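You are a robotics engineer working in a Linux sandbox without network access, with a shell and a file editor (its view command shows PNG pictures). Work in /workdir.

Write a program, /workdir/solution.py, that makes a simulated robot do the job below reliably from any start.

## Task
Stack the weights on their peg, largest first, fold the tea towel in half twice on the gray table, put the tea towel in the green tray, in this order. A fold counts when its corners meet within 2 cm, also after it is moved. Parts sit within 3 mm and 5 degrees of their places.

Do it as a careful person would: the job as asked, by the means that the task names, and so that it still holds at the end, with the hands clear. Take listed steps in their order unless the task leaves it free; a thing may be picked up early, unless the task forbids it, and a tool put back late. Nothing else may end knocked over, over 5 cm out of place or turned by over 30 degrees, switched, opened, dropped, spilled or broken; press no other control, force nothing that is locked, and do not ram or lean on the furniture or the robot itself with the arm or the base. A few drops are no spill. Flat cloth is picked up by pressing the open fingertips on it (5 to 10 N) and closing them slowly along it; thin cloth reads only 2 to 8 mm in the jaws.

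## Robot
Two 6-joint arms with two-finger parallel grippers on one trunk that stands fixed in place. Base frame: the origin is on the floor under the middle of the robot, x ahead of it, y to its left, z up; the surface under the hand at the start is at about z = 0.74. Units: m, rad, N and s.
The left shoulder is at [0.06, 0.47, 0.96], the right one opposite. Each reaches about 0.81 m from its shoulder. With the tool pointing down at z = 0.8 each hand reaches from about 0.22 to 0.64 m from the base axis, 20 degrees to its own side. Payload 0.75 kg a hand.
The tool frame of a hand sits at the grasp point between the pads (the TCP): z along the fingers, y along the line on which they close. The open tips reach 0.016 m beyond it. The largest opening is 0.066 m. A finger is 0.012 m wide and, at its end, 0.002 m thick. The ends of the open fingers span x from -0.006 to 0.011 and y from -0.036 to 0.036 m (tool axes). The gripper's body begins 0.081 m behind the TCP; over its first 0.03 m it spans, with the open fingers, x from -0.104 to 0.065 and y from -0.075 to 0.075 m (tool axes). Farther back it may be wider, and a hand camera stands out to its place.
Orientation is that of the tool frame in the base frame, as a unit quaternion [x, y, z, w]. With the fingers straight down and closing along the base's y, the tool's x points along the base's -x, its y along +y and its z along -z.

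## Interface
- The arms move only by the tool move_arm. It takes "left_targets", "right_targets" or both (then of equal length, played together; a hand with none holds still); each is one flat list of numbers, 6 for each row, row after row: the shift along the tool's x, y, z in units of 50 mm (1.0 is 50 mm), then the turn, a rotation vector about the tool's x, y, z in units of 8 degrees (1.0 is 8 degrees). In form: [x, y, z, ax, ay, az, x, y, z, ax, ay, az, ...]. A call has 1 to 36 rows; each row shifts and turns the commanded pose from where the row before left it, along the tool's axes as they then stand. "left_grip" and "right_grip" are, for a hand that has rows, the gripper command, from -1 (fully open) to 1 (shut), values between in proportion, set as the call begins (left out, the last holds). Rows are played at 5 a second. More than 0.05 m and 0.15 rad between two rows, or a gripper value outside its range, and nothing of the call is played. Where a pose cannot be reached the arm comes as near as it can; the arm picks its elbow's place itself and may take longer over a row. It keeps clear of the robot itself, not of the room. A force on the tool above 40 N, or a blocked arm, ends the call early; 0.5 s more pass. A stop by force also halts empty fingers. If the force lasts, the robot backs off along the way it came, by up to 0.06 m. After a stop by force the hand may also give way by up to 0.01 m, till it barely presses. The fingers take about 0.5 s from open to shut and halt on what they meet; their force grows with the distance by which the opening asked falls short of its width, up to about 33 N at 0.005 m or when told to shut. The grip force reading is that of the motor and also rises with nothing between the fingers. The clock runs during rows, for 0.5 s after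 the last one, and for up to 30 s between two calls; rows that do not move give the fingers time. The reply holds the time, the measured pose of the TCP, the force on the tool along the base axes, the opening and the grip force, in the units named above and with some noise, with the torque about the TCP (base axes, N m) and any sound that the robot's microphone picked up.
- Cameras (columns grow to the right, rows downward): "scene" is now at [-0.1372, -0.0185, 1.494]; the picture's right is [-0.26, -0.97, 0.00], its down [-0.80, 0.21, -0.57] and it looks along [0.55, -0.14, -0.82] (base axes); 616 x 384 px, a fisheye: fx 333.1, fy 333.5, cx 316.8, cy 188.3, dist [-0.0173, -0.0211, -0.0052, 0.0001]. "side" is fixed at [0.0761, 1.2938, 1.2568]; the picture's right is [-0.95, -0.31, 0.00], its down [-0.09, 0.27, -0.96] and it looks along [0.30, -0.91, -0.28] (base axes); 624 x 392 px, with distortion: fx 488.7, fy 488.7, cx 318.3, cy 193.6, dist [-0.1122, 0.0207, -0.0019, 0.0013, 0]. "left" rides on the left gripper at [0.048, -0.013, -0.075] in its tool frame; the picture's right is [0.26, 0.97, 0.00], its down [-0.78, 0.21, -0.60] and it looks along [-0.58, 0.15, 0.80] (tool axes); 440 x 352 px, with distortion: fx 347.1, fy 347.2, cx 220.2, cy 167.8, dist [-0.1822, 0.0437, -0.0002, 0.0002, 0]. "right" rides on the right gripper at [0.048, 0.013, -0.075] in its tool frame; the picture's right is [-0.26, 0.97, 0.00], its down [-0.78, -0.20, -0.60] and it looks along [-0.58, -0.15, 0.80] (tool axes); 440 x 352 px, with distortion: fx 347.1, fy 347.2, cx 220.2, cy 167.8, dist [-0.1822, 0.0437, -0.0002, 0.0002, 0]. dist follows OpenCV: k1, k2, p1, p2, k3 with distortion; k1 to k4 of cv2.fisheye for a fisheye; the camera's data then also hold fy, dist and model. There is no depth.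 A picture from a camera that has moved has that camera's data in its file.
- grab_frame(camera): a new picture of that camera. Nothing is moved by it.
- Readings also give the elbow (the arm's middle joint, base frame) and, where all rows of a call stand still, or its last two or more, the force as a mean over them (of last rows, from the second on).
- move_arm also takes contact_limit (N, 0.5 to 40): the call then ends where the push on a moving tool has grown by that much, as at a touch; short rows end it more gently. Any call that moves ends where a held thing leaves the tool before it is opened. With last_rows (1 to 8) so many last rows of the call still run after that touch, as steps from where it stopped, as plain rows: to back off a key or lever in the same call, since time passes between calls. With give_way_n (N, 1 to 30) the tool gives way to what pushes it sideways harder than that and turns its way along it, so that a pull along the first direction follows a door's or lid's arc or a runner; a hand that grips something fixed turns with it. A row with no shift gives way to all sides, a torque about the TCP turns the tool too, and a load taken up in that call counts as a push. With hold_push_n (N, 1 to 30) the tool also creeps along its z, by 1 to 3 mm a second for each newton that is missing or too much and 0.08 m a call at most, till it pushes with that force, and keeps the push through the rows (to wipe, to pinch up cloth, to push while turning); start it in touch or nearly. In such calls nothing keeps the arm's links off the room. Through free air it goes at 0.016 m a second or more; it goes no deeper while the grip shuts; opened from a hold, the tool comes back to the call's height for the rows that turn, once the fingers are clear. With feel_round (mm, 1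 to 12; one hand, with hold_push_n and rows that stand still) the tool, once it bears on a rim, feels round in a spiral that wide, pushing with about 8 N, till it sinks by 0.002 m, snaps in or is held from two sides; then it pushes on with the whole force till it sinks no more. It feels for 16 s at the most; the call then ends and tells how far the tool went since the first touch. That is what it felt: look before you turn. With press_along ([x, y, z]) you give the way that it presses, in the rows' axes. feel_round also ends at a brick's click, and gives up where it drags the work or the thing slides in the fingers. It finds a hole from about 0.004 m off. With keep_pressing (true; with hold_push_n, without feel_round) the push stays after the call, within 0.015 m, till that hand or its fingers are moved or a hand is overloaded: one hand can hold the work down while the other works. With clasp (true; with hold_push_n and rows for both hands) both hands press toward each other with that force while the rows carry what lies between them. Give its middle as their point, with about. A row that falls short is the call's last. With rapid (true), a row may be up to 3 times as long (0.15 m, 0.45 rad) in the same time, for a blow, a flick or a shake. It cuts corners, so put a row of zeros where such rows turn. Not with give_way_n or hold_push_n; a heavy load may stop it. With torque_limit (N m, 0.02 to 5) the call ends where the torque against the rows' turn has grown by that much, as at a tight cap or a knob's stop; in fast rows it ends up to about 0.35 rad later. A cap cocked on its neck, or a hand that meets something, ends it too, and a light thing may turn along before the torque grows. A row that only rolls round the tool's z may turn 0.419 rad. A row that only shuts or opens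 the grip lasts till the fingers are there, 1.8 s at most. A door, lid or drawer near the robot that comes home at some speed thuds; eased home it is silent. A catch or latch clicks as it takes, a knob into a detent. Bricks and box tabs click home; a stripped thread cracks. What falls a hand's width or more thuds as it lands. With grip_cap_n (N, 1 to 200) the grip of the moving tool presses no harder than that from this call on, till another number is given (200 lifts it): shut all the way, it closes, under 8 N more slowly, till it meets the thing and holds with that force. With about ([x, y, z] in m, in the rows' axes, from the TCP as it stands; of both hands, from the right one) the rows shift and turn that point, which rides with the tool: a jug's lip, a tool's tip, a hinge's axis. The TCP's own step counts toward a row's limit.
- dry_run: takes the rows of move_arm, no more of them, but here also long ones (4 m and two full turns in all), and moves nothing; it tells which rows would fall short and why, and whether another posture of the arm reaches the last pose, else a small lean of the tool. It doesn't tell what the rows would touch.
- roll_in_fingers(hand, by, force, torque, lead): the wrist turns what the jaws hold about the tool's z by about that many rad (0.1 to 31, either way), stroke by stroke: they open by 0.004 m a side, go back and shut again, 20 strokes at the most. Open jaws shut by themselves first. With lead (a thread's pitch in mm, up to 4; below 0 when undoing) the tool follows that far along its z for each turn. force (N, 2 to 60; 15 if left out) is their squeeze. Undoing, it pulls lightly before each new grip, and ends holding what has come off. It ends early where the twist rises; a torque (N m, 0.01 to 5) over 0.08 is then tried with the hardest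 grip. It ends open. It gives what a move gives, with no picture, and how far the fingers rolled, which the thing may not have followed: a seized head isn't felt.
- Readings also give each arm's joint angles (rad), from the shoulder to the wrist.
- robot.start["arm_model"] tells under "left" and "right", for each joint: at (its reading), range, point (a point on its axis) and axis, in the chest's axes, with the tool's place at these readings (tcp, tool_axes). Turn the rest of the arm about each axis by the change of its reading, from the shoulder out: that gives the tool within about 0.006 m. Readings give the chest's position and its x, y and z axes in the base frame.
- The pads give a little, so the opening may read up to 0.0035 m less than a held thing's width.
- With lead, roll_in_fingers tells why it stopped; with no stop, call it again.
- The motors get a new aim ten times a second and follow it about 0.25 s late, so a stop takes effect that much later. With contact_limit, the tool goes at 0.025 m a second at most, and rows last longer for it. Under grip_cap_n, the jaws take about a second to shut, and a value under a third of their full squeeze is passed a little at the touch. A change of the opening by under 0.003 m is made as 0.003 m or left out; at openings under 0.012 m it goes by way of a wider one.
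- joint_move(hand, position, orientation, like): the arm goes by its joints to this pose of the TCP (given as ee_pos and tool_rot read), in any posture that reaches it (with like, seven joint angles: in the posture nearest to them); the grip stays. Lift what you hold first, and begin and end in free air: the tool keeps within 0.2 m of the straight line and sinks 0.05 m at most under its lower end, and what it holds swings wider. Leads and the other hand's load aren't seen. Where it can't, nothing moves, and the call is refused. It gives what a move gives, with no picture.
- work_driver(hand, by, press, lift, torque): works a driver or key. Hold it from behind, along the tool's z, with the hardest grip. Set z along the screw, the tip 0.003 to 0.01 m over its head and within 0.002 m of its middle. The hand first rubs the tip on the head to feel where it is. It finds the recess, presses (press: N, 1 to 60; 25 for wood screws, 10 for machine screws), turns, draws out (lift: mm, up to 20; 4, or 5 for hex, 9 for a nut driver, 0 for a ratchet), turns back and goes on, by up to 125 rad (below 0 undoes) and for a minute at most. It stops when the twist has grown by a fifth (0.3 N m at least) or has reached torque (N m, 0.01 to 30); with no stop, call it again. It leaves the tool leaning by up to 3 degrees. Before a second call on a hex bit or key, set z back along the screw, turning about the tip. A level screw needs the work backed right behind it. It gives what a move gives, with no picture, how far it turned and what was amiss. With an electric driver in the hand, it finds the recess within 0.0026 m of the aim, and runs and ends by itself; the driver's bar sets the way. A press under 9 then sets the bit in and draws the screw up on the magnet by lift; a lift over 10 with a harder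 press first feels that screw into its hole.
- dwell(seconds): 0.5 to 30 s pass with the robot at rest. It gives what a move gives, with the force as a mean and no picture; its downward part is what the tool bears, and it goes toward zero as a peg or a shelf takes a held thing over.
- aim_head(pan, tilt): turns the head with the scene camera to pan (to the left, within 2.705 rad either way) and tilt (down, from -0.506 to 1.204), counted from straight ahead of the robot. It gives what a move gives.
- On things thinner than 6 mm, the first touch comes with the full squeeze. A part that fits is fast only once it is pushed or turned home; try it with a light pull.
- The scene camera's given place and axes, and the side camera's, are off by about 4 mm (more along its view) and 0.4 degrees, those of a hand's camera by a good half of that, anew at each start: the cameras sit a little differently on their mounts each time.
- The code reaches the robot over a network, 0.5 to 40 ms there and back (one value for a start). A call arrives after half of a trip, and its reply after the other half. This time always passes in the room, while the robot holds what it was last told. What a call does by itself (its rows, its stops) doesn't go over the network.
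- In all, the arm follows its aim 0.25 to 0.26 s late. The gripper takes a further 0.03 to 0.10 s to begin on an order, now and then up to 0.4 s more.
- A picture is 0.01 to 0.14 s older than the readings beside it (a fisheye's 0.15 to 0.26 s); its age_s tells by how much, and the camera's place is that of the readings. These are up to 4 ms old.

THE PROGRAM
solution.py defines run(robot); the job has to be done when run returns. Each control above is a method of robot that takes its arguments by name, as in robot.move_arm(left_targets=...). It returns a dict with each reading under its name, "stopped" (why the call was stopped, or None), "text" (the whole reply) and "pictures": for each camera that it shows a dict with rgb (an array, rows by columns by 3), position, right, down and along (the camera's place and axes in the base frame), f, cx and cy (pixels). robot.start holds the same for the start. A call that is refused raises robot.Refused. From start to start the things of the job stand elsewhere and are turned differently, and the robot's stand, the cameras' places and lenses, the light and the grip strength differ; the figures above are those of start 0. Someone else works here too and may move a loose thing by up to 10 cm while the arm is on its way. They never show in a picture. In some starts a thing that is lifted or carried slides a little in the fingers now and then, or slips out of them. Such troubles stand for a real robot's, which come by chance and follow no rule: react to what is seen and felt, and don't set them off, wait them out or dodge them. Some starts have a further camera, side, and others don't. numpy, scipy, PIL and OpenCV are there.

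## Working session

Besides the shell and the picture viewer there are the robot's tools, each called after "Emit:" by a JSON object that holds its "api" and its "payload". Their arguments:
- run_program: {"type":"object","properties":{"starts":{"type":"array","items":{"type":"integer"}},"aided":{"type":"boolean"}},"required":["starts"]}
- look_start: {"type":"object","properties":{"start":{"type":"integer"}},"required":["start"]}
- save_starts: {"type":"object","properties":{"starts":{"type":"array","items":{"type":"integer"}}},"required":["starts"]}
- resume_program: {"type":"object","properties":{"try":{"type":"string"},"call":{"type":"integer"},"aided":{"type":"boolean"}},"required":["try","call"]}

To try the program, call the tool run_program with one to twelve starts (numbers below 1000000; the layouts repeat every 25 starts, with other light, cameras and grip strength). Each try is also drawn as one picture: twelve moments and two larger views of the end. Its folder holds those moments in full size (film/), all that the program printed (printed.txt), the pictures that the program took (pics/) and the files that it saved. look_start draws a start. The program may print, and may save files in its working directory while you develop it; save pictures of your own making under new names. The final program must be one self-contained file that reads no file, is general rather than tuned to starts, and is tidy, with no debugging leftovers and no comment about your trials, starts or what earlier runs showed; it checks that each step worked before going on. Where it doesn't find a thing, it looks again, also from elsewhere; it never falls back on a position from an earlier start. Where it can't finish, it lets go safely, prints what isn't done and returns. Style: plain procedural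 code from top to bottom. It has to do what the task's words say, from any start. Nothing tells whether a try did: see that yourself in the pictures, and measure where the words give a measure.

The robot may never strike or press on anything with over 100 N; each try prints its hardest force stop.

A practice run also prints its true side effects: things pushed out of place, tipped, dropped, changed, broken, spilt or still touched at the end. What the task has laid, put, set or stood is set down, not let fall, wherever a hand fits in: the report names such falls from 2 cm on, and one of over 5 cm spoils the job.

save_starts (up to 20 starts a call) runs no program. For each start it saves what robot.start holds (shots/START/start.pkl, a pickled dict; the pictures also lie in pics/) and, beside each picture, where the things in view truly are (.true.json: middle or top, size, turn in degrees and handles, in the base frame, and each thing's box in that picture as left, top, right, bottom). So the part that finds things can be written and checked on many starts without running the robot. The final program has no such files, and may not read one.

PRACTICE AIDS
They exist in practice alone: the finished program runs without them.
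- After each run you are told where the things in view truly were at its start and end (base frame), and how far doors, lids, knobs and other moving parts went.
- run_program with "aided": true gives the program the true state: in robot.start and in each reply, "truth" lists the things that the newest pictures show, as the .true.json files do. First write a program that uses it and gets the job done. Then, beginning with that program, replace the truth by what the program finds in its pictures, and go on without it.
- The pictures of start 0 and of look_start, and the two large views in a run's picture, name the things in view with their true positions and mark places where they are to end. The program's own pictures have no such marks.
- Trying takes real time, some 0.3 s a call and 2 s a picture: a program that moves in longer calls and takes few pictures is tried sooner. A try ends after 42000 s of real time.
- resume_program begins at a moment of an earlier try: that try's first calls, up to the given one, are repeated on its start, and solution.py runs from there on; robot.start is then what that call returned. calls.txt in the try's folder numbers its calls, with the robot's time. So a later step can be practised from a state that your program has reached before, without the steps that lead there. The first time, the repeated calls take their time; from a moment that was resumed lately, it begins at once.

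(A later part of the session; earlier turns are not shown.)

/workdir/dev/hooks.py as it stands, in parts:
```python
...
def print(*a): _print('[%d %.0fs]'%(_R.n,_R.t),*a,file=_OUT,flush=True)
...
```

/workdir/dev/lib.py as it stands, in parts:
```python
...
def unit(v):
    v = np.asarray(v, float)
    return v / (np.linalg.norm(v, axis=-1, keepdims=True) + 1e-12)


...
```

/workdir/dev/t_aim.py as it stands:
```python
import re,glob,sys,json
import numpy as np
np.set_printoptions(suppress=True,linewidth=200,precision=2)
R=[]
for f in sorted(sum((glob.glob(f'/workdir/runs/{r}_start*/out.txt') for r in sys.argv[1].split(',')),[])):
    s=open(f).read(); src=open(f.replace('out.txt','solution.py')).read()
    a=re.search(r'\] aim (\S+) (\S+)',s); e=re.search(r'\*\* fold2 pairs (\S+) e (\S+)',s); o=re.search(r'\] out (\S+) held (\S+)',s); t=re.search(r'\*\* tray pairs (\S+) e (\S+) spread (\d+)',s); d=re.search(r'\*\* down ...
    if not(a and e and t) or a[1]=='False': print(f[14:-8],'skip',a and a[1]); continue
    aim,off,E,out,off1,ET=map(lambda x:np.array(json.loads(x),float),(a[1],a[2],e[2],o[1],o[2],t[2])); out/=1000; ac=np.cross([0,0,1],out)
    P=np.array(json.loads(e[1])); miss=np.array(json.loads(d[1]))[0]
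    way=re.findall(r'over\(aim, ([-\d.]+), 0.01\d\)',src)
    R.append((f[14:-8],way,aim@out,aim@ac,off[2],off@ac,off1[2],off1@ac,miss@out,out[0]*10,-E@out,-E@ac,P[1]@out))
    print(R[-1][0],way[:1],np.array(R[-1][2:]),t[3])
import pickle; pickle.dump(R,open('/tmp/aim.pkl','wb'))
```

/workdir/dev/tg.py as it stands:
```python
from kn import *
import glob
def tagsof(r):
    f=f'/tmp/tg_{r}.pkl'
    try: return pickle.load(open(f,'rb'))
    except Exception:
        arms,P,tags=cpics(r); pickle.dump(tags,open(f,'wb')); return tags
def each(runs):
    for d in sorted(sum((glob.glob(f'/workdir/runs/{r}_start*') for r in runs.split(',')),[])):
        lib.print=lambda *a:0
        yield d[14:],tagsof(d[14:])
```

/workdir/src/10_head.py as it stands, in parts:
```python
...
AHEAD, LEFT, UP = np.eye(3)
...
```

```bash
cd /workdir && ls runs/052_start226 && for d in runs/05[12]_* runs/04[89]_*; do echo -n "$d: "; grep -h -E "\] (out|aim) " $d/out.txt 2>/dev/null| sed 's/^\[[^]]*\]//' | tr '\n' ' '; echo; done; cd dev; python3 t_aim.py 048,049,051,052
```

```text
calls.txt
film
film.png
log.pkl
out.txt
pics
printed.txt
solution.py
runs/051_start157:  out [65,-998,0] held [5,0,1]  aim [1,-1,0] [3,0,3] 
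runs/051_start205:  out [100,-995,0] held [-2,0,-3]  aim [-4,-2,0] [-2,0,-2] 
runs/051_start208:  out [35,-999,0] held [1,0,-13]  aim [0,0,0] [5,0,-14] 
runs/051_start211:  out [5,-1000,0] held [-3,0,1]  aim [-1,-3,0] [-4,0,3] 
runs/051_start212:  out [80,-997,0] held [4,0,-2]  aim [1,0,0] [4,0,0] 
runs/051_start213:  out [100,-995,0] held [3,0,-1]  aim [1,-5,0] [3,0,2] 
runs/051_start214:  out [70,-998,0] held [2,0,-1]  aim [-1,0,0] [1,0,0] 
runs/051_start215:  out [25,-1000,0] held [-1,0,0]  aim [1,0,0] [-1,0,0] 
runs/051_start216:  out [115,-993,0] held [-3,0,0]  aim [0,-2,0] [-3,0,-1] 
runs/051_start217:  out [65,-998,0] held [-3,0,-1]  aim [-1,0,0] [-3,0,-1] 
runs/051_start218:  out [80,-997,0] held [-1,0,2]  aim [1,-2,0] [1,0,3] 
runs/051_start219:  out [80,-997,0] held [4,0,-2]  aim [-1,-1,0] [4,0,-1] 
runs/052_start208:  out [40,-999,0] held [0,0,-4]  aim [0,0,0] [1,0,-3] 
runs/052_start213:  out [105,-994,0] held [0,0,-2]  aim [2,-5,0] [-1,0,-1] 
runs/052_start216:  out [95,-995,0] held [-1,0,2]  aim [0,-2,0] [-1,0,2] 
runs/052_start220:  out [110,-994,0] held [-3,0,-1]  aim [-3,0,0] [-2,0,-1] 
runs/052_start221:  out [0,-1000,0] held [3,0,3]  aim [0,0,0] [2,0,2] 
runs/052_start222:  out [90,-996,0] held [-1,0,5]  aim [-2,0,0] [-1,0,2] 
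runs/052_start223:  out [75,-997,0] held [0,0,1]  aim [-2,-2,0] [-1,0,0] 
runs/052_start224:  out [105,-994,0] held [-2,0,-2]  aim [-2,-1,0] [-1,0,-2] 
runs/052_start225:  out [95,-995,0] held [-1,0,4]  aim [-2,-1,0] [0,0,4] 
runs/052_start226:  out [65,-998,0] held [0,0,0]  aim [0,0,0] [0,0,0] 
runs/052_start227:  out [100,-995,0] held [-2,0,1]  aim [0,2,0] [0,0,3] 
runs/052_start228:  out [60,-998,0] held [-1,0,-1]  aim [0,1,0] [-1,0,0] 
runs/048_start150:  out [65,-998,0] held [-2,0,3]  aim [-1,-2,0] [-2,0,3] 
runs/048_start152:  out [115,-993,0] held [-5,-1,0]  aim [-1,2,0] [-5,-1,2] 
runs/048_start153:  out [65,-998,0] held [1,0,0]  aim [0,-1,0] [1,0,2] 
runs/048_start154:  out [75,-997,0] held [1,0,0]  aim [1,-2,0] [1,0,2] 
runs/048_start155:  out [80,-997,0] held [2,0,-4]  aim [-3,0,0] [2,0,-3] 
runs/048_start156:  out [75,-997,0] held [4,0,0]  aim [1,1,0] [3,0,2] 
runs/048_start157: 
runs/048_start160:  out [85,-996,0] held [16,1,-2]  aim [1,1,0] [10,1,-1] 
runs/048_start162:  out [95,-995,0] held [5,0,1]  aim [2,-1,0] [5,0,3] 
runs/048_start183:  out [45,-999,0] held [-4,0,-1]  aim [0,-2,0] [-3,0,0] 
runs/048_start184:  out [55,-998,0] held [4,0,-6]  aim [0,-1,0] [9,0,-9] 
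runs/048_start190:  out [5,-1000,0] held [-1,0,0]  aim [-1,-1,0] [0,0,1] 
runs/049_start157:  out [90,-996,0] held [3,0,3]  aim [1,0,0] [1,0,4] 
runs/049_start163: 
runs/049_start164:  out [70,-998,0] held [2,0,2]  aim [0,1,0] [2,0,2] 
runs/049_start166:  out [80,-997,0] held [3,0,5]  aim [0,-5,0] [3,0,6] 
runs/049_start167:  out [70,-998,0] held [-2,0,-3]  aim [-1,2,0] [-1,0,-3] 
runs/049_start168:  out [60,-998,0] held [-1,0,2]  aim [0,0,0] [0,0,2] 
runs/049_start170:  out [105,-994,0] held [-3,0,3]  aim [-1,-2,0] [-1,0,3] 
runs/049_start171:  out [35,-999,0] held [4,0,-1]  aim [-1,-1,0] [4,0,0] 
runs/049_start172:  out [95,-995,0] held [0,0,1]  aim [-1,-1,0] [0,0,1] 
runs/049_start182:  out [20,-1000,0] held [2,0,-1]  aim [-1,-1,0] [1,0,2] 
runs/049_start185:  out [70,-998,0] held [-3,0,-1]  aim [-1,1,0] [-3,0,0] 
runs/049_start199:  out [70,-998,0] held [4,0,-1]  aim [-1,-2,0] [4,0,1] 
048_start150 ['0.005'] [ 1.93 -1.13  3.   -2.    3.   -2.   -1.06  0.65 -5.53  7.38  7.31] 11
048_start152 ['0.005'] [-2.1  -0.76  2.   -5.08  0.   -5.08  0.99  1.15 -1.41  5.2   5.54] 16
048_start153 ['0.005'] [ 1.   -0.07  2.    1.    0.    1.    0.    0.65 -1.67  5.12  5.45] 13
048_start154 ['0.005'] [ 2.07  0.85  2.    1.    0.    1.    0.92  0.75 -2.39  8.2   6.06] 14
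048_start155 ['0.005'] [-0.24 -2.99 -3.    1.99 -4.    1.99 -0.08  0.8  -3.51  6.3  10.37] 18
048_start156 ['0.005'] [-0.92  1.07  2.    2.99  0.    3.99 -0.07  0.75 -3.76  3.29  2.37] 14
048_start157 skip None
048_start160 ['0.005'] [-0.91  1.08 -1.   10.05 -2.   16.02 -0.09  0.85 -2.67 -7.8   6.4 ] 19
048_start162 ['0.005'] [ 1.19  1.9   3.    4.97  1.    4.97 -0.99  0.95 -2.51  5.26  6.54] 16
048_start183 ['0.005'] [ 2.   -0.09  0.   -3.   -1.   -4.    0.04  0.45 -2.55 10.12  8.04] 16
048_start184 ['0.005'] [ 1.   -0.06 -9.    8.98 -6.    3.99 -1.    0.55 -2.33 -5.88 10.26] 19
048_start190 ['0.005'] [ 0.99 -1.    1.    0.    0.   -1.   -1.    0.05  2.04  6.99  5.01] 14
049_start157 ['0.007'] [ 0.09  1.    4.    1.    3.    2.99  0.    0.9  -1.81  2.17  4.43] 15
049_start163 skip None
049_start164 ['0.007'] [-1.    0.07  2.    2.    2.    2.    0.    0.7   1.14  1.93  5.48] 14
049_start166 ['0.007'] [ 4.99 -0.4   6.    2.99  5.    2.99 -0.92  0.8   6.06  0.52  1.64] 14
049_start167 ['0.007'] [-2.07 -0.86 -3.   -1.   -3.   -2.    1.93  0.7  -4.64  5.34  8.4 ] 16
049_start168 ['0.007'] [ 0.    0.    2.    0.    2.   -1.   -0.94  0.6   1.42  6.93  5.35] 13
049_start170 ['0.007'] [ 1.88 -1.2   3.   -0.99  3.   -2.98  0.78  1.05  2.3   2.77  3.04] 13
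049_start171 ['0.007'] [ 0.96 -1.03  0.    4.   -1.    4.   -1.    0.35  1.1   2.96  8.24] 16
049_start172 ['0.007'] [ 0.9  -1.09  1.    0.    1.    0.   -0.99  0.95  5.45  4.5   7.44] 17
049_start182 ['0.007'] [ 0.98 -1.02  2.    1.   -1.    2.   -0.98  0.2   3.08  3.94  4.06] 15
049_start185 ['0.007'] [-1.07 -0.93  0.   -2.99 -1.   -2.99 -1.14  0.7   0.14  2.    3.2 ] 18
049_start199 ['0.007'] [ 1.93 -1.14  1.    3.99 -1.    3.99  1.    0.7   0.21  2.99  6.41] 14
051_start157 ['0.0055'] [ 1.06  0.93  3.    2.99  1.    4.99  0.    0.65 -1.74  4.12  2.39] 11
051_start205 ['0.0055'] [ 1.59 -4.18 -2.   -1.99 -3.   -1.99  0.    1.    0.6   5.97  9.26] 17
051_start208 ['0.0055'] [  0.     0.   -14.     5.   -13.     1.     0.     0.35  -6.27  -7.78   6.31] 19
051_start211 ['0.0055'] [ 3.   -1.01  3.   -4.    1.   -3.    0.    0.05  4.    0.98  4.01] 15
051_start212 ['0.0055'] [ 0.08  1.    0.    3.99 -2.    3.99 -1.    0.8  -0.68  4.07  8.54] 15
051_start213 ['0.0055'] [ 5.08  0.49  2.    2.98 -1.    2.98 -0.9   1.    7.46  4.27  9.26] 17
051_start214 ['0.0055'] [-0.07 -1.    0.    1.   -1.    2.   -0.07  0.7   1.07  0.93  5.48] 18
051_start215 ['0.0055'] [ 0.03  1.    0.   -1.    0.   -1.    0.03  0.25 -2.92  3.08  5.12] 15
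051_start216 ['0.0055'] [ 1.99 -0.23 -1.   -2.98  0.   -2.98  0.    1.15  5.54  4.39 10.04] 17
051_start217 ['0.0055'] [-0.07 -1.   -1.   -2.99 -1.   -2.99  0.    0.65  2.99 -0.2   2.71] 16
051_start218 ['0.0055'] [ 2.07  0.84  3.    1.    2.   -1.   -0.92  0.8   0.24  2.99  5.38] 13
051_start219 ['0.0055'] [ 0.92 -1.08 -1.    3.99 -2.    3.99 -1.    0.8   0.24  2.99  8.38] 16
052_start208 ['0.01'] [ 0.    0.   -3.    1.   -4.    0.   -1.92  0.4  -7.59 10.31  6.15] 19
052_start213 ['0.01'] [ 5.18  1.46 -1.   -0.99 -2.    0.    0.99  1.05  2.09  0.78  5.6 ] 15
052_start216 ['0.01'] [ 1.99 -0.19  2.   -0.99  2.   -0.99 -1.09  0.95 -0.71  3.08  3.46] 15
052_start220 ['0.01'] [-0.33 -2.98 -1.   -1.99 -1.   -2.98 -0.88  1.1  -1.66  3.2   7.62] 15
052_start221 ['0.01'] [ 0.  0.  2.  2.  3.  3. -1.  0.  0.  1.  5.] 17
052_start222 ['0.01'] [-0.18 -1.99  2.   -1.    5.   -1.   -1.09  0.9  -0.82  2.08  5.61] 14
052_start223 ['0.01'] [ 1.84 -2.14  0.   -1.    1.    0.   -1.    0.75 -2.62  5.21  6.36] 16
052_start224 ['0.01'] [ 0.78 -2.09 -2.   -0.99 -2.   -1.99  0.    1.05 -0.68  3.09  5.6 ] 15
052_start225 ['0.01'] [ 0.8  -2.08  4.    0.    4.   -0.99  0.    0.95 -4.88  1.47 12.61] 18
052_start226 ['0.01'] [ 0.    0.    0.    0.    0.    0.    1.    0.65 -0.96 16.1   6.31] 22
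052_start227 ['0.01'] [-1.99  0.2   3.    0.    1.   -1.99 -0.99  1.    0.2   1.99  7.76] 15
052_start228 ['0.01'] [-1.    0.06  0.   -1.   -1.   -1.    0.    0.6   0.12  2.    4.41] 14
```

```bash
cd /workdir/dev && cat t_v.py | head -50; grep -n -E "crossing|half|down|fold2|up " ../runs/052_start226/out.txt | sed -n 1,60p
```

```text
# t_v.py cam scale cols run:call,call.. : pictures of a dev run, newest at or before these calls
from kn import *
ims=[];lab=[]
for a in sys.argv[4:]:
    r,cs=a.split(':'); L=load(r); C=[x for x in L[1:] if x[0]!='note']
    import re
    tags={}
    for l in open(f'/workdir/runs/{r}/out.txt'):
        m=re.match(r'\[(\d+) \S+ \*\* (\S+)',l)
        if m: tags.setdefault(m[2],int(m[1]))
    for c in cs.split(','):
        n=tags[c] if c in tags else int(c)
        for cam in sys.argv[1].split(','):
            p=[x[2]['pictures'][cam] for x in C[:n] if x[0]=='grab_frame' and cam in x[2]['pictures']][-1]; im=bgr(p)
            if cam=='scene': im=cv2.resize(im[110:300,170:408],(440,352),interpolation=cv2.INTER_CUBIC)
            ims.append(im); lab.append(r[9:]+':'+c)
mont(ims,int(sys.argv[3]),'/workdir/view/a.png',float(sys.argv[2]),lab)
2:[3 5s] crossing 0.38 [355.  233.5 742. ] [-6.  5.  0.]
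3:[3 5s] crossing 0.32 [595.  226.5 742. ] [ 4. -2.  0.]
4:[3 5s] crossing 0.4 [ 357.  -127.5  742. ] [-4.  1.  0.]
5:[3 5s] crossing 0.32 [ 596.  -135.5  742. ] [ 5. -7.  0.]
6:[38 43s] crossing 0.39 [355.  233.5 742. ] [-6.  5.  0.]
7:[38 43s] crossing 0.32 [595.  226.5 742. ] [ 4. -2.  0.]
8:[38 43s] crossing 0.39 [ 357.  -127.5  742. ] [-4.  1.  0.]
9:[38 43s] crossing 0.32 [ 596.  -135.5  742. ] [ 5. -7.  0.]
114:[264 323s] crossing 0.39 [354.1 232.7 742. ] [-3.  2.  0.]
115:[264 323s] crossing 0.32 [590.  223.1 742. ] [ 2.9 -5.   0. ]
116:[264 323s] crossing 0.39 [ 353.1 -125.3  742. ] [0. 1. 0.]
117:[264 323s] crossing 0.32 [ 589.  -134.9  742. ] [ 5.9 -6.1  0. ]
122:[268 328s] crossing 0.39 [354.1 232.7 742. ] [0. 0. 0.]
132:[309 381s] crossing 0.41 [306.  -18.1 743. ] [  6. -44.   0.]
133:[311 381s] ** up pairs [[1,13,0],[1,30,31]] e [-10,262,-258] spread 373 at [262,22] 1.015 0.32 [66.0, 3.1] 
134:[314 384s] crossing 0.48 [ 324.8 -164.   879.8] [ 9.   0.6 -1. ]
136:[318 387s] ** half pairs [[1,12,0],[0,32,18]] e [-22,127,-105] spread 179 at [262,20] 0.856 0.28 [66.0, 3.1] 
137:[318 387s] crossing 0.45 [323.  -94.9 815.6] [10.   0.6 -3. ]
138:[319 387s] crossing 0.42 [305.1 -19.2 743. ] [-0.9 -1.1  0. ]
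139:[319 387s] crossing 0.49 [305.1 -19.2 743. ] [ 0. -0.  0.]
141:[323 390s] ** down pairs [[1,13,0],[7,42,17]] e [-18,52,-38] spread 85 at [262,20] 0.789 0.27 [66.0, 3.1] [[0,-1,1],[-2,-6,2]]
142:[327 395s] ** fold2 pairs [[1,13,0],[5,-6,-2]] e [-16,-2,-7] spread 21 at [262,20] 0.784 0.27 [66.0, 65.6] 
143:[328 395s] crossing 0.41 [316.9 -16.4 747. ] [11.8  2.8  0. ]
145:[330 399s] crossing 0.41 [316.9 -16.4 747. ] [ 0. -0.  0.]
150:[351 422s] crossing 0.4 [316.9 -16.4 747. ] [ -1.3 -14.9   0. ]
155:[358 430s] ** t-down pairs [[1,16,0],[7,-3,-2]] e [-15,-4,-6] spread 22 at [422,-225] 0.794 0.24 [3.1] 
```

```bash
cd /workdir/dev && python3 t_v.py left 1.0 4 052_start226:314,half,down 052_start208:half 051_start208:half 052_start225:half 052_start228:half 051_start212:half
```

```text
(no output)
```

View /workdir/view/a.png

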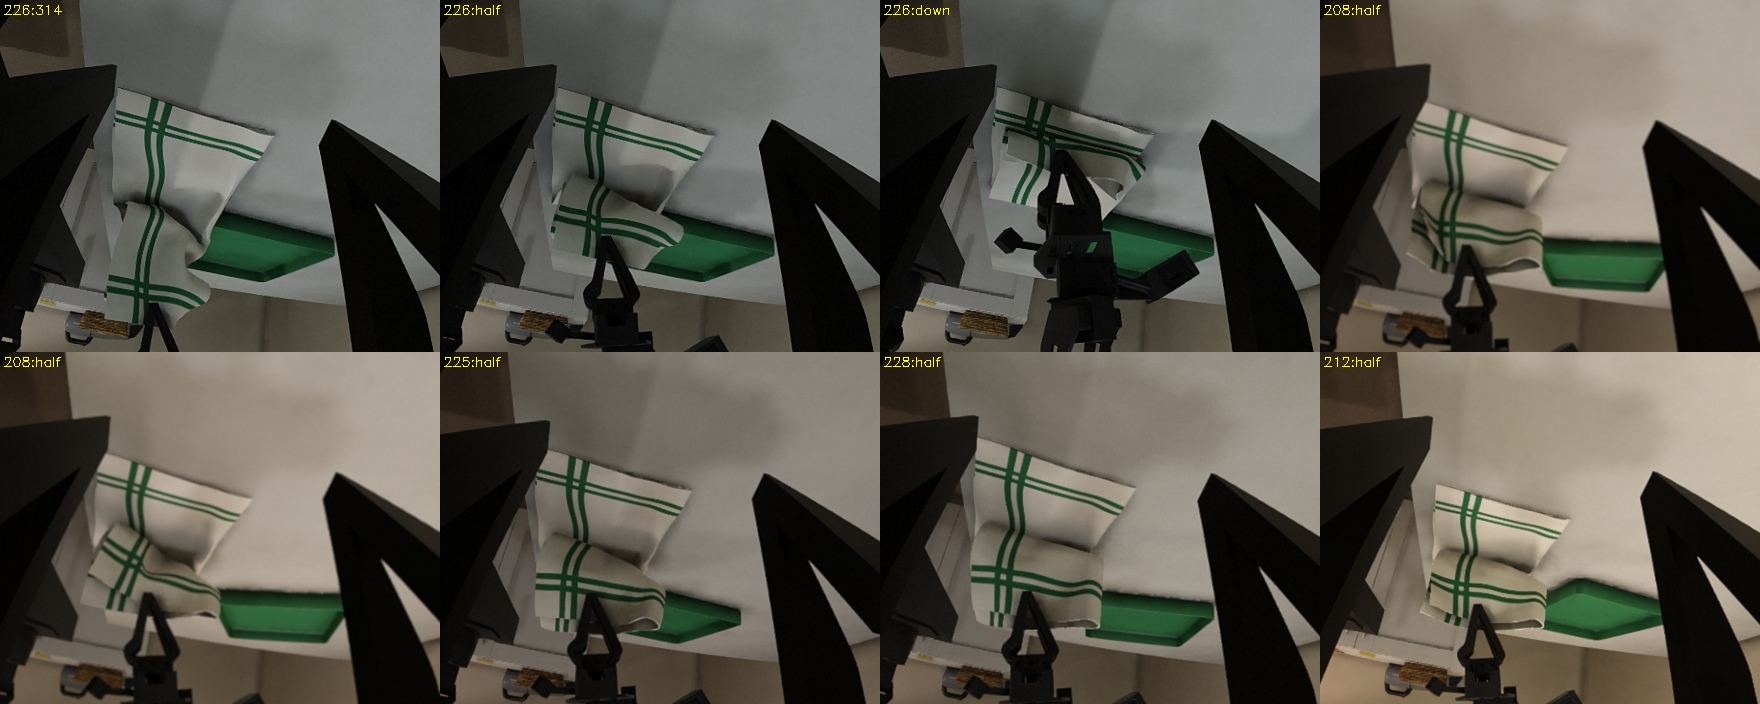

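```bash
cd /workdir/dev && cat t_p.py && python3 t_p.py 051,052 hang,fold1,r-open,r-shut,up,fold2,t-shut,tray; grep -n "def report" -A45 hooks.py
```

```text
# corner positions in the packet frame at the tags, relative to C0
from tg import *
for r,T in each(sys.argv[1]):
    if 'tray' not in T: continue
    o=[r.replace('_start',':')]
    for t in sys.argv[2].split(','):
        if t not in T: o.append(t+' -'); continue
        C=T[t]['C']; c=np.array(T[t]['T']['centre'])
        y=unit((C.mean(0)-c)*[1,1,0]); y=turn(-.62*UP)@y; x=np.cross(y,UP); D=(C-C[0])@np.c_[x,y]
        o.append(t+' '+' '.join('%3d,%3d'%tuple(np.round(D[k]*1000)) for k in(3,1,2))+' s%.0f'%(1000*np.linalg.norm(C[:,None]-C,axis=2).max()))
    print(' | '.join(o),'yaw%.0f'%np.degrees(bearing(x)), 'nudged' in T)
051:157 | hang  -1,-11 -105,-427 -96,-441 s451 | fold1  -8, -7 -348,-273 -356,-282 s454 | r-open  -9, -6 -363,-244 -348,-275 s443 | r-shut  -9, -6 -371,-236 -380,-244 s452 | up  -6, -9 -127,-263 -133,-279 s403 | fold2  -1,-12   6, -5   0, -3 s12 | t-shut   0,-11   6, -4   0, -2 s11 | tray   2,-11   5, -6  -5, -6 s11 yaw-17 True
051:205 | hang   3,-11 158,-411 171,-420 s453 | fold1 -12, -6 -351,-270 -361,-279 s456 | r-open -12, -5 -374,-234 -384,-242 s454 | r-shut -12, -5 -373,-233 -385,-241 s454 | up  -8, -9 -147,-254 -152,-265 s401 | fold2  -2,-13   6,-11   3, -2 s13 | t-shut  -2,-13   6,-12   3, -3 s14 | tray  -4,-17   3,-11  -4, -9 s17 yaw2 False
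051:208 | hang   4,-12  28,-439  35,-453 s454 | fold1  -9, -7 -347,-274 -356,-283 s455 | r-open -10, -6 -374,-233 -386,-241 s455 | r-shut -10, -7 -369,-240 -381,-248 s455 | up  -8,-10 -154,-277 -156,-297 s410 | fold2   1,-13  -3, -3 -12,  2 s21 | t-shut  -1,-13  -4, -3 -12,  3 s20 | tray  -2,-15  -6, -6 -16, -4 s19 yaw18 False
051:211 | hang   9,-14 -60,-438 -51,-452 s455 | fold1  -8,-10 -350,-272 -355,-286 s456 | r-open -10, -9 -371,-239 -380,-248 s454 | r-shut -10, -9 -371,-239 -380,-248 s454 | up  -6,-12 -137,-280 -136,-295 s408 | fold2   2,-14   4,-13   1, -9 s14 | t-shut   2,-14   4,-13   0, -9 s14 | tray  -2,-15   3,-10  -2, -9 s15 yaw7 True
051:212 | hang   5,-10 210,-386 219,-394 s451 | fold1 -10, -5 -347,-274 -355,-283 s454 | r-open -11, -6 -363,-245 -362,-266 s449 | r-shut -11, -6 -365,-245 -367,-261 s450 | up  -7, -9 -143,-264 -151,-277 s405 | fold2  -1,-13   7,-10   0, -2 s13 | t-shut  -2,-12   6,-10  -2, -3 s12 | tray  -1,-15   4,-10  -4, -7 s15 yaw1 False
051:213 | hang   7,-11  63,-436  73,-446 s452 | fold1  -9, -9 -349,-272 -356,-284 s455 | r-open -10, -9 -370,-236 -381,-245 s453 | r-shut -10, -9 -372,-235 -382,-243 s453 | up  -6,-12 -147,-260 -155,-275 s407 | fold2   2,-13   7,-18   4, -9 s20 | t-shut   2,-13   6,-17   3, -9 s18 | tray  -2,-16   4,-16   1,-12 s17 yaw13 False
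051:214 | hang  10, -6 383,-219 397,-220 s454 | fold1  -7,-10 -347,-274 -354,-286 s455 | r-open  -9, -9 -355,-259 -334,-288 s441 | r-shut -10, -9 -371,-239 -379,-251 s455 | up  -6,-12 -127,-264 -132,-281 s404 | fold2   3,-13   5,-10  -2, -5 s13 | t-shut   2,-13   5,-10  -3, -5 s13 | tray   0,-14   1, -9 -12,-12 s18 yaw16 False
051:215 | hang   7, -9 294,-326 308,-332 s453 | fold1  -9, -8 -349,-270 -357,-280 s454 | r-open -10, -9 -370,-233 -382,-241 s452 | r-shut -10, -9 -370,-233 -382,-241 s452 | up  -6,-10 -139,-274 -143,-291 s408 | fold2   1,-13   5, -6   0, -1 s13 | t-shut   0,-12   6, -6  -1, -3 s12 | tray   1,-13   4, -8  -7,-12 s15 yaw-7 True
051:216 | hang   4, -9 203,-390 213,-399 s452 | fold1  -9, -7 -351,-269 -358,-279 s454 | r-open  -9, -6 -374,-233 -384,-240 s453 | r-shut  -9, -6 -374,-232 -384,-240 s453 | up  -6, -9 -146,-268 -151,-280 s405 | fold2   0,-11   5,-15   4, -5 s16 | t-shut   0,-11   5,-15   3, -5 s16 | tray   1,-13   4,-16   0, -8 s17 yaw-7 False
051:217 | hang   5,-10 165,-410 176,-417 s453 | fold1 -10, -5 -351,-269 -359,-278 s454 | r-open -11, -4 -372,-233 -383,-240 s452 | r-shut -11, -4 -372,-233 -382,-241 s452 | up  -8, -9 -137,-271 -142,-287 s407 | fold2  -2,-12   5,-10  -6, -9 s12 | t-shut  -2,-12   6,-10  -5, -8 s12 | tray   0,-12   3,-10  -9,-12 s16 yaw-10 False
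051:218 | hang   9,-14 -92,-432 -86,-446 s454 | fold1 -12, -6 -348,-274 -357,-282 s455 | r-open -12, -4 -371,-236 -380,-247 s453 | r-shut -12, -4 -371,-237 -380,-246 s453 | up  -8,-10 -144,-274 -145,-290 s407 | fold2  -2,-12   4, -9  -1, -4 s12 | t-shut  -1,-13   5,-10   0, -5 s13 | tray  -1,-13   4, -9  -5,-10 s13 yaw6 False
051:219 | hang   0,-12  55,-439  63,-451 s455 | fold1 -12, -6 -349,-271 -359,-281 s456 | r-open -12, -5 -373,-235 -382,-244 s454 | r-shut -12, -5 -371,-237 -382,-245 s454 | up  -8,-10 -125,-259 -130,-280 s403 | fold2  -2,-13   4,-10  -1, -2 s13 | t-shut  -3,-13   4,-11  -1, -3 s13 | tray   0,-13   1,-14  -8,-13 s16 yaw2 False
052:208 | hang  13, -2 439,-57 453,-49 s456 | fold1 -12, -5 -353,-268 -360,-280 s456 | r-open -12, -5 -373,-229 -366,-261 s449 | r-shut -12, -5 -378,-226 -385,-242 s455 | up  -8,-10 -126,-270 -132,-285 s406 | fold2  -1,-13  11,  0   7,  5 s21 | t-shut  -2,-14  10, -1   6,  5 s22 | tray  -3,-17   6, -3   0,  1 s19 yaw17 False
052:213 | hang  13, -6 256,-357 266,-366 s452 | fold1 -10,-10 -349,-273 -357,-284 s456 | r-open -10, -8 -372,-235 -384,-243 s454 | r-shut -10, -7 -371,-236 -383,-243 s454 | up  -6,-11 -123,-276 -122,-295 s404 | fold2   1,-13   4,-11  -2, -6 s13 | t-shut   1,-13   4,-11  -3, -6 s13 | tray  -2,-15   0,-10  -7,-10 s15 yaw15 False
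052:216 | hang   6,-11 202,-392 216,-401 s455 | fold1  -9,-11 -347,-276 -353,-290 s457 | r-open -10,-10 -365,-247 -358,-275 s451 | r-shut -10,-10 -370,-239 -373,-260 s455 | up  -6,-13 -141,-272 -142,-288 s409 | fold2   2,-14   6, -7   1, -4 s14 | t-shut   2,-14   5, -7  -1, -5 s14 | tray   3,-15   5, -9  -6,-12 s15 yaw-6 False
052:220 | hang   9, -9 357,-259 373,-258 s454 | fold1  -9, -6 -348,-271 -357,-281 s454 | r-open  -9, -8 -369,-237 -380,-246 s452 | r-shut  -9, -8 -369,-237 -379,-247 s452 | up  -6,-10 -138,-271 -143,-289 s408 | fold2   1,-11   6, -7   0,  0 s13 | t-shut   1,-12   6, -7  -2, -2 s12 | tray   1,-12   3, -9  -8,-11 s15 yaw-3 False
052:221 | hang   7, -9 301,-323 313,-328 s454 | fold1 -11, -7 -349,-272 -359,-281 s456 | r-open -13, -4 -366,-242 -355,-270 s446 | r-shut -13, -4 -374,-233 -385,-242 s455 | up  -9,-10 -124,-260 -130,-277 s407 | fold2  -2,-13   4, -9  -4, -4 s13 | t-shut  -2,-12   4, -8  -4, -3 s12 | tray  -2,-13   2, -9 -10,-12 s17 yaw-1 False
052:222 | hang   6,-10 202,-393 214,-401 s454 | fold1 -10, -8 -348,-273 -357,-282 s455 | r-open -11, -8 -349,-262 -322,-297 s438 | r-shut -11, -7 -368,-241 -373,-257 s453 | up  -7,-10 -129,-274 -123,-293 s407 | fold2   0,-12   5, -8  -2, -3 s12 | t-shut  -1,-13   5, -8  -3, -4 s13 | tray  -1,-14   2, -9  -8, -9 s14 yaw-8 False
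052:223 | hang  -1,-12 -142,-419 -138,-434 s455 | fold1 -12, -4 -351,-268 -361,-277 s455 | r-open -13, -3 -370,-237 -381,-246 s454 | r-shut -14, -3 -371,-235 -382,-244 s453 | up -10, -9 -139,-260 -144,-275 s406 | fold2  -4,-13   5, -7   0, -1 s14 | t-shut  -3,-13   5, -7   0, -1 s14 | tray  -4,-16   4, -5  -3, -3 s16 yaw23 False
052:224 | hang   2,-12 166,-408 176,-419 s454 | fold1 -11, -7 -350,-272 -358,-283 s456 | r-open -12, -6 -372,-235 -383,-244 s454 | r-shut -11, -7 -369,-237 -380,-247 s453 | up  -9,-11 -142,-261 -146,-276 s405 | fold2   0,-13   6, -8   0, -3 s13 | t-shut  -1,-14   5, -8   0, -3 s14 | tray  -1,-14   5, -8  -7,-12 s15 yaw3 False
052:225 | hang   9,-15 -116,-425 -112,-441 s454 | fold1 -11, -7 -347,-273 -357,-282 s455 | r-open -11, -4 -376,-226 -388,-235 s453 | r-shut -11, -5 -369,-235 -382,-243 s453 | up  -8,-10 -137,-258 -143,-273 s406 | fold2  -1,-13   4, -8  -3,  4 s18 | t-shut  -1,-13   5, -8  -2,  4 s18 | tray  -1,-15   1, -9  -7,  1 s18 yaw-8 False
052:226 | hang  11, -6 328,-294 342,-298 s454 | fold1 -10, -7 -346,-276 -355,-285 s455 | r-open -11, -7 -357,-250 -333,-284 s438 | r-shut -11, -7 -358,-253 -333,-282 s438 | up  -6,-12 -91,-236 -103,-264 s373 | fold2   0,-13  18, -6  13,  0 s21 | t-shut  -1,-13  18, -5  13,  0 s21 | tray   0,-16  18, -5  11, -2 s22 yaw-4 False
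052:227 | hang   3,-13 132,-420 147,-429 s454 | fold1 -11, -7 -347,-274 -354,-288 s456 | r-open -12, -8 -365,-244 -359,-271 s450 | r-shut -12, -7 -373,-233 -383,-247 s456 | up  -9,-11 -134,-270 -133,-290 s410 | fold2  -1,-14   5,-10  -3, -3 s14 | t-shut  -1,-14   5,-10  -4, -4 s14 | tray   0,-15   2,-11  -8,-10 s15 yaw-8 False
052:228 | hang   5,-10  67,-435  77,-446 s453 | fold1  -8, -8 -345,-275 -355,-283 s454 | r-open -10, -7 -365,-241 -362,-267 s450 | r-shut -10, -7 -367,-241 -379,-250 s454 | up  -7,-10 -135,-269 -137,-288 s407 | fold2  -1,-12   5, -8  -2, -4 s12 | t-shut  -1,-12   5, -7  -3, -3 s12 | tray  -1,-13   4, -8  -8, -9 s14 yaw15 False
40:def report(robot,arms,tag,extra=None):
41-    if 'tea towel' not in robot.truth: print('**',tag,[round(a['width']*1000,1) for a in arms],'' if extra is None else mm(extra)); return
42-    robot.grab_frame(camera='right'); robot.grab_frame(camera='scene')
43-    T=robot.truth['tea towel']; C=np.array(T['own_corners'])
44-    print('**',tag,'pairs',mm([C[0]-C[3],C[1]-C[2]]),'e',mm((C[0]+C[3]-C[1]-C[2])/2),'spread',mm(np.linalg.norm(C[:,None]-C,axis=2).max()),'at',mm((C[0]+C[3])[:2]/2),T['top_z'],T['lies_open'],[round(a['width']*1000,1) for a in arms],'' if extra is None else mm(extra))
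45-
46-def wreport(robot,arm,tag,kind,pose,stand=None):
47-    f=lambda v:str((np.asarray(v)*1000).round(1).tolist()).replace(' ','')
48-    note('w',what=tag,kind=kind,pose=pose,stand=stand,hand=arm['pose'])
49-    s=['##',tag,kind,'w%.1f'%(arm['width']*1000),'F',str(arm['force'].round().astype(int).tolist()).replace(' ','')]
50-    if tag in('held','over','at'): h=np.linalg.inv(arm['pose'])@pose; s+=['inhand',f(h[:3,3]),np.degrees(h[:2,2]).round(1)]
51-    if stand is not None: s+=['est',f((np.linalg.inv(stand)@pose)[:3,3])]
52-    if 'peg stand' in robot.truth:
53-        if tag in('over','in','seat','hover','set'): robot.grab_frame(camera='scene' if tag=='over' else 'left')
54-        t=robot.truth.get('peg stand' if kind=='stand' else kind+' pattern weight')
55-        if t:
56-            s+=['err',f(carry(pose,[0,0,.046*(kind=='stand')])-t['centre']),'tilt %.0f/%d'%(np.degrees(np.arccos(pose[2,2])),t['tilt'])]
57-            if stand is not None: S=robot.truth['peg stand']; s+=['true',mm(np.array(t['centre'])-S['centre']+[0,0,.046]),S['tilt']]
58-    print(*s)
```

```bash
cd /workdir/dev && cat tg.py; cat > t_sk.py <<'E'
from tg import *
for r,T in each(sys.argv[1]):
    o=[r.replace('_start',':')]
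    for t in ('flat','pinch','hang','fold1'):
        C=T[t]['C']; al=unit((C[0]+C[3]-C[1]-C[2])*[1,1,0]); ac=np.cross(al,UP); B=np.c_[ac,al,UP]
        o.append(t+' '+' '.join('%4d,%3d,%3d'%tuple(np.round(v@B*1000)) for v in(C[0]-C[3],C[1]-C[2]))+' L %.0f %.0f'%(1000*np.linalg.norm(C[0]-C[1]),1000*np.linalg.norm(C[3]-C[2])))
    print(' | '.join(o))
E
python3 t_sk.py 051,052
```

```text
from kn import *
import glob
def tagsof(r):
    f=f'/tmp/tg_{r}.pkl'
    try: return pickle.load(open(f,'rb'))
    except Exception:
        arms,P,tags=cpics(r); pickle.dump(tags,open(f,'wb')); return tags
def each(runs):
    for d in sorted(sum((glob.glob(f'/workdir/runs/{r}_start*') for r in runs.split(',')),[])):
        lib.print=lambda *a:0
        yield d[14:],tagsof(d[14:])
051:157 | flat -316, 10,  0 -316, 10, -1 L 444 444 | pinch -275, 12,  0 -277, 10, -1 L 443 441 | hang   -1, 11,  0  -11, 12,  1 L 439 440 | fold1    0, 11,  0   -2, 12,  1 L 442 443
051:205 | flat -316, 11,  0 -315, 11, -1 L 443 443 | pinch -277, 11,  0 -276, 12, -1 L 442 443 | hang    1, 11,  2   -8, 13,  0 L 440 442 | fold1    3, 13,  0   -1, 13,  1 L 443 443
051:208 | flat -316, 11,  0 -315, 12, -1 L 443 444 | pinch -278, 12,  0 -275, 11, -1 L 443 442 | hang   -3, 12,  2   -6, 14, -1 L 440 442 | fold1    0, 12,  0   -1, 13,  1 L 442 443
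051:211 | flat -316, 11,  0 -315, 12, -1 L 443 444 | pinch -276, 11,  0 -277, 11, -1 L 443 443 | hang  -11, 13,  2  -10, 13,  0 L 442 442 | fold1   -3, 13,  0   -8, 13,  1 L 443 443
051:212 | flat -316, 11,  0 -316, 10, -1 L 444 443 | pinch -276, 12,  0 -274, 10, -1 L 443 441 | hang    0, 11,  2   -4, 12, -1 L 439 440 | fold1    2, 11,  0   -1, 12,  1 L 442 443
051:213 | flat -316, 11,  0 -316, 10, -1 L 444 443 | pinch -277, 12,  0 -275, 11, -1 L 443 442 | hang   -5, 12, -1   -9, 12,  1 L 440 440 | fold1   -2, 13,  0   -6, 13,  1 L 442 442
051:214 | flat -316, 11,  0 -316, 10, -1 L 444 443 | pinch -274, 12,  0 -277, 11, -1 L 443 442 | hang    0, 12,  2   -6, 13,  0 L 441 442 | fold1   -3, 12,  0   -5, 13,  1 L 442 443
051:215 | flat -316, 11,  0 -316, 10, -1 L 444 443 | pinch -276, 12,  0 -273, 10, -1 L 443 441 | hang    1, 11,  1   -7, 14,  0 L 439 442 | fold1   -1, 12, -1   -3, 13,  1 L 441 442
051:216 | flat -309,  9,  0 -316, 10, -1 L 441 442 | pinch -276,  9,  0 -276, 10, -1 L 442 443 | hang    1, 10,  4   -5, 12,  0 L 440 442 | fold1    0, 11,  0   -3, 12,  1 L 442 443
051:217 | flat -316, 11,  0 -315, 10, -1 L 443 442 | pinch -277, 12,  0 -277, 11, -1 L 443 442 | hang   -1, 11,  2   -8, 11,  0 L 442 442 | fold1    3, 11,  0   -2, 12,  1 L 442 443
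051:218 | flat -316, 11,  0 -315, 12, -1 L 443 444 | pinch -275, 12,  0 -277, 11, -1 L 443 442 | hang  -12, 11,  2   -9, 12,  0 L 442 443 | fold1    2, 13,  0   -1, 12,  1 L 443 442
051:219 | flat -316, 11,  0 -315, 11, -1 L 443 443 | pinch -275, 12,  0 -276, 11, -1 L 443 442 | hang    2, 12,  3   -6, 13,  0 L 442 443 | fold1    3, 13,  0   -1, 14,  1 L 442 443
052:208 | flat -316, 11,  0 -315, 12, -1 L 443 444 | pinch -280, 10,  0 -278, 10, -1 L 443 443 | hang    1, 13,  3   -9, 13, -2 L 442 443 | fold1    3, 13,  0   -5, 13,  1 L 443 443
052:213 | flat -316, 11,  0 -316, 10, -1 L 444 443 | pinch -277, 12,  0 -278, 12, -1 L 443 443 | hang   -7, 12, -1   -3, 13,  1 L 439 440 | fold1   -2, 14,  0   -4, 13,  1 L 443 442
052:216 | flat -316, 11,  0 -316, 10, -1 L 444 443 | pinch -276, 13,  0 -275, 12, -1 L 443 442 | hang    0, 13,  1   -8, 14, -3 L 441 442 | fold1   -3, 14,  0   -7, 14,  1 L 443 443
052:220 | flat -316, 11,  0 -315, 11, -1 L 443 443 | pinch -277, 12,  0 -273, 11, -1 L 442 441 | hang    2, 12,  1  -10, 13,  1 L 441 442 | fold1    1, 11,  1   -2, 13,  1 L 441 443
052:221 | flat -316, 11,  0 -316, 10, -1 L 444 443 | pinch -278, 12,  0 -276, 11, -1 L 444 443 | hang    1, 11,  1   -5, 13,  0 L 441 443 | fold1    2, 13,  0   -1, 13,  1 L 443 443
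052:222 | flat -316, 11,  0 -316, 10, -1 L 444 443 | pinch -276, 12,  0 -275, 12, -1 L 443 443 | hang   -1, 12,  2   -7, 12,  0 L 442 442 | fold1    0, 13,  0   -1, 13,  1 L 442 442
052:223 | flat -313, 11,  0 -312, 14, -1 L 440 443 | pinch -278, 12,  0 -276, 12, -1 L 443 443 | hang   -3, 12,  3   -8, 13, -1 L 442 443 | fold1    4, 12,  0   -1, 13,  1 L 442 443
052:224 | flat -315, 11,  0 -316, 11, -1 L 443 443 | pinch -276, 12,  0 -276, 12, -1 L 443 443 | hang    3, 12,  2   -5, 13,  0 L 441 442 | fold1    1, 13,  0   -4, 13,  1 L 443 443
052:225 | flat -316, 10,  0 -315, 10, -1 L 443 443 | pinch -276, 13,  0 -277, 13, -1 L 442 442 | hang  -13, 12,  2   -9, 14,  1 L 440 442 | fold1    1, 13,  0   -1, 14,  1 L 441 442
052:226 | flat -316, 11,  0 -315, 12, -1 L 443 444 | pinch -279, 11,  0 -278, 12, -1 L 443 444 | hang   -3, 12,  2   -6, 13, -1 L 441 442 | fold1    1, 12,  0   -1, 13,  1 L 442 443
052:227 | flat -316, 10,  0 -315, 10, -1 L 443 443 | pinch -277, 11,  0 -277, 11, -1 L 443 443 | hang    1, 13,  0  -11, 14, -3 L 440 441 | fold1    1, 13,  0   -6, 14,  1 L 442 443
052:228 | flat -316, 11,  0 -315, 10, -1 L 443 442 | pinch -278, 11,  0 -278, 12, -1 L 442 443 | hang   -3, 11,  0   -9, 13,  1 L 440 442 | fold1   -1, 11,  0   -1, 13,  1 L 441 443
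```

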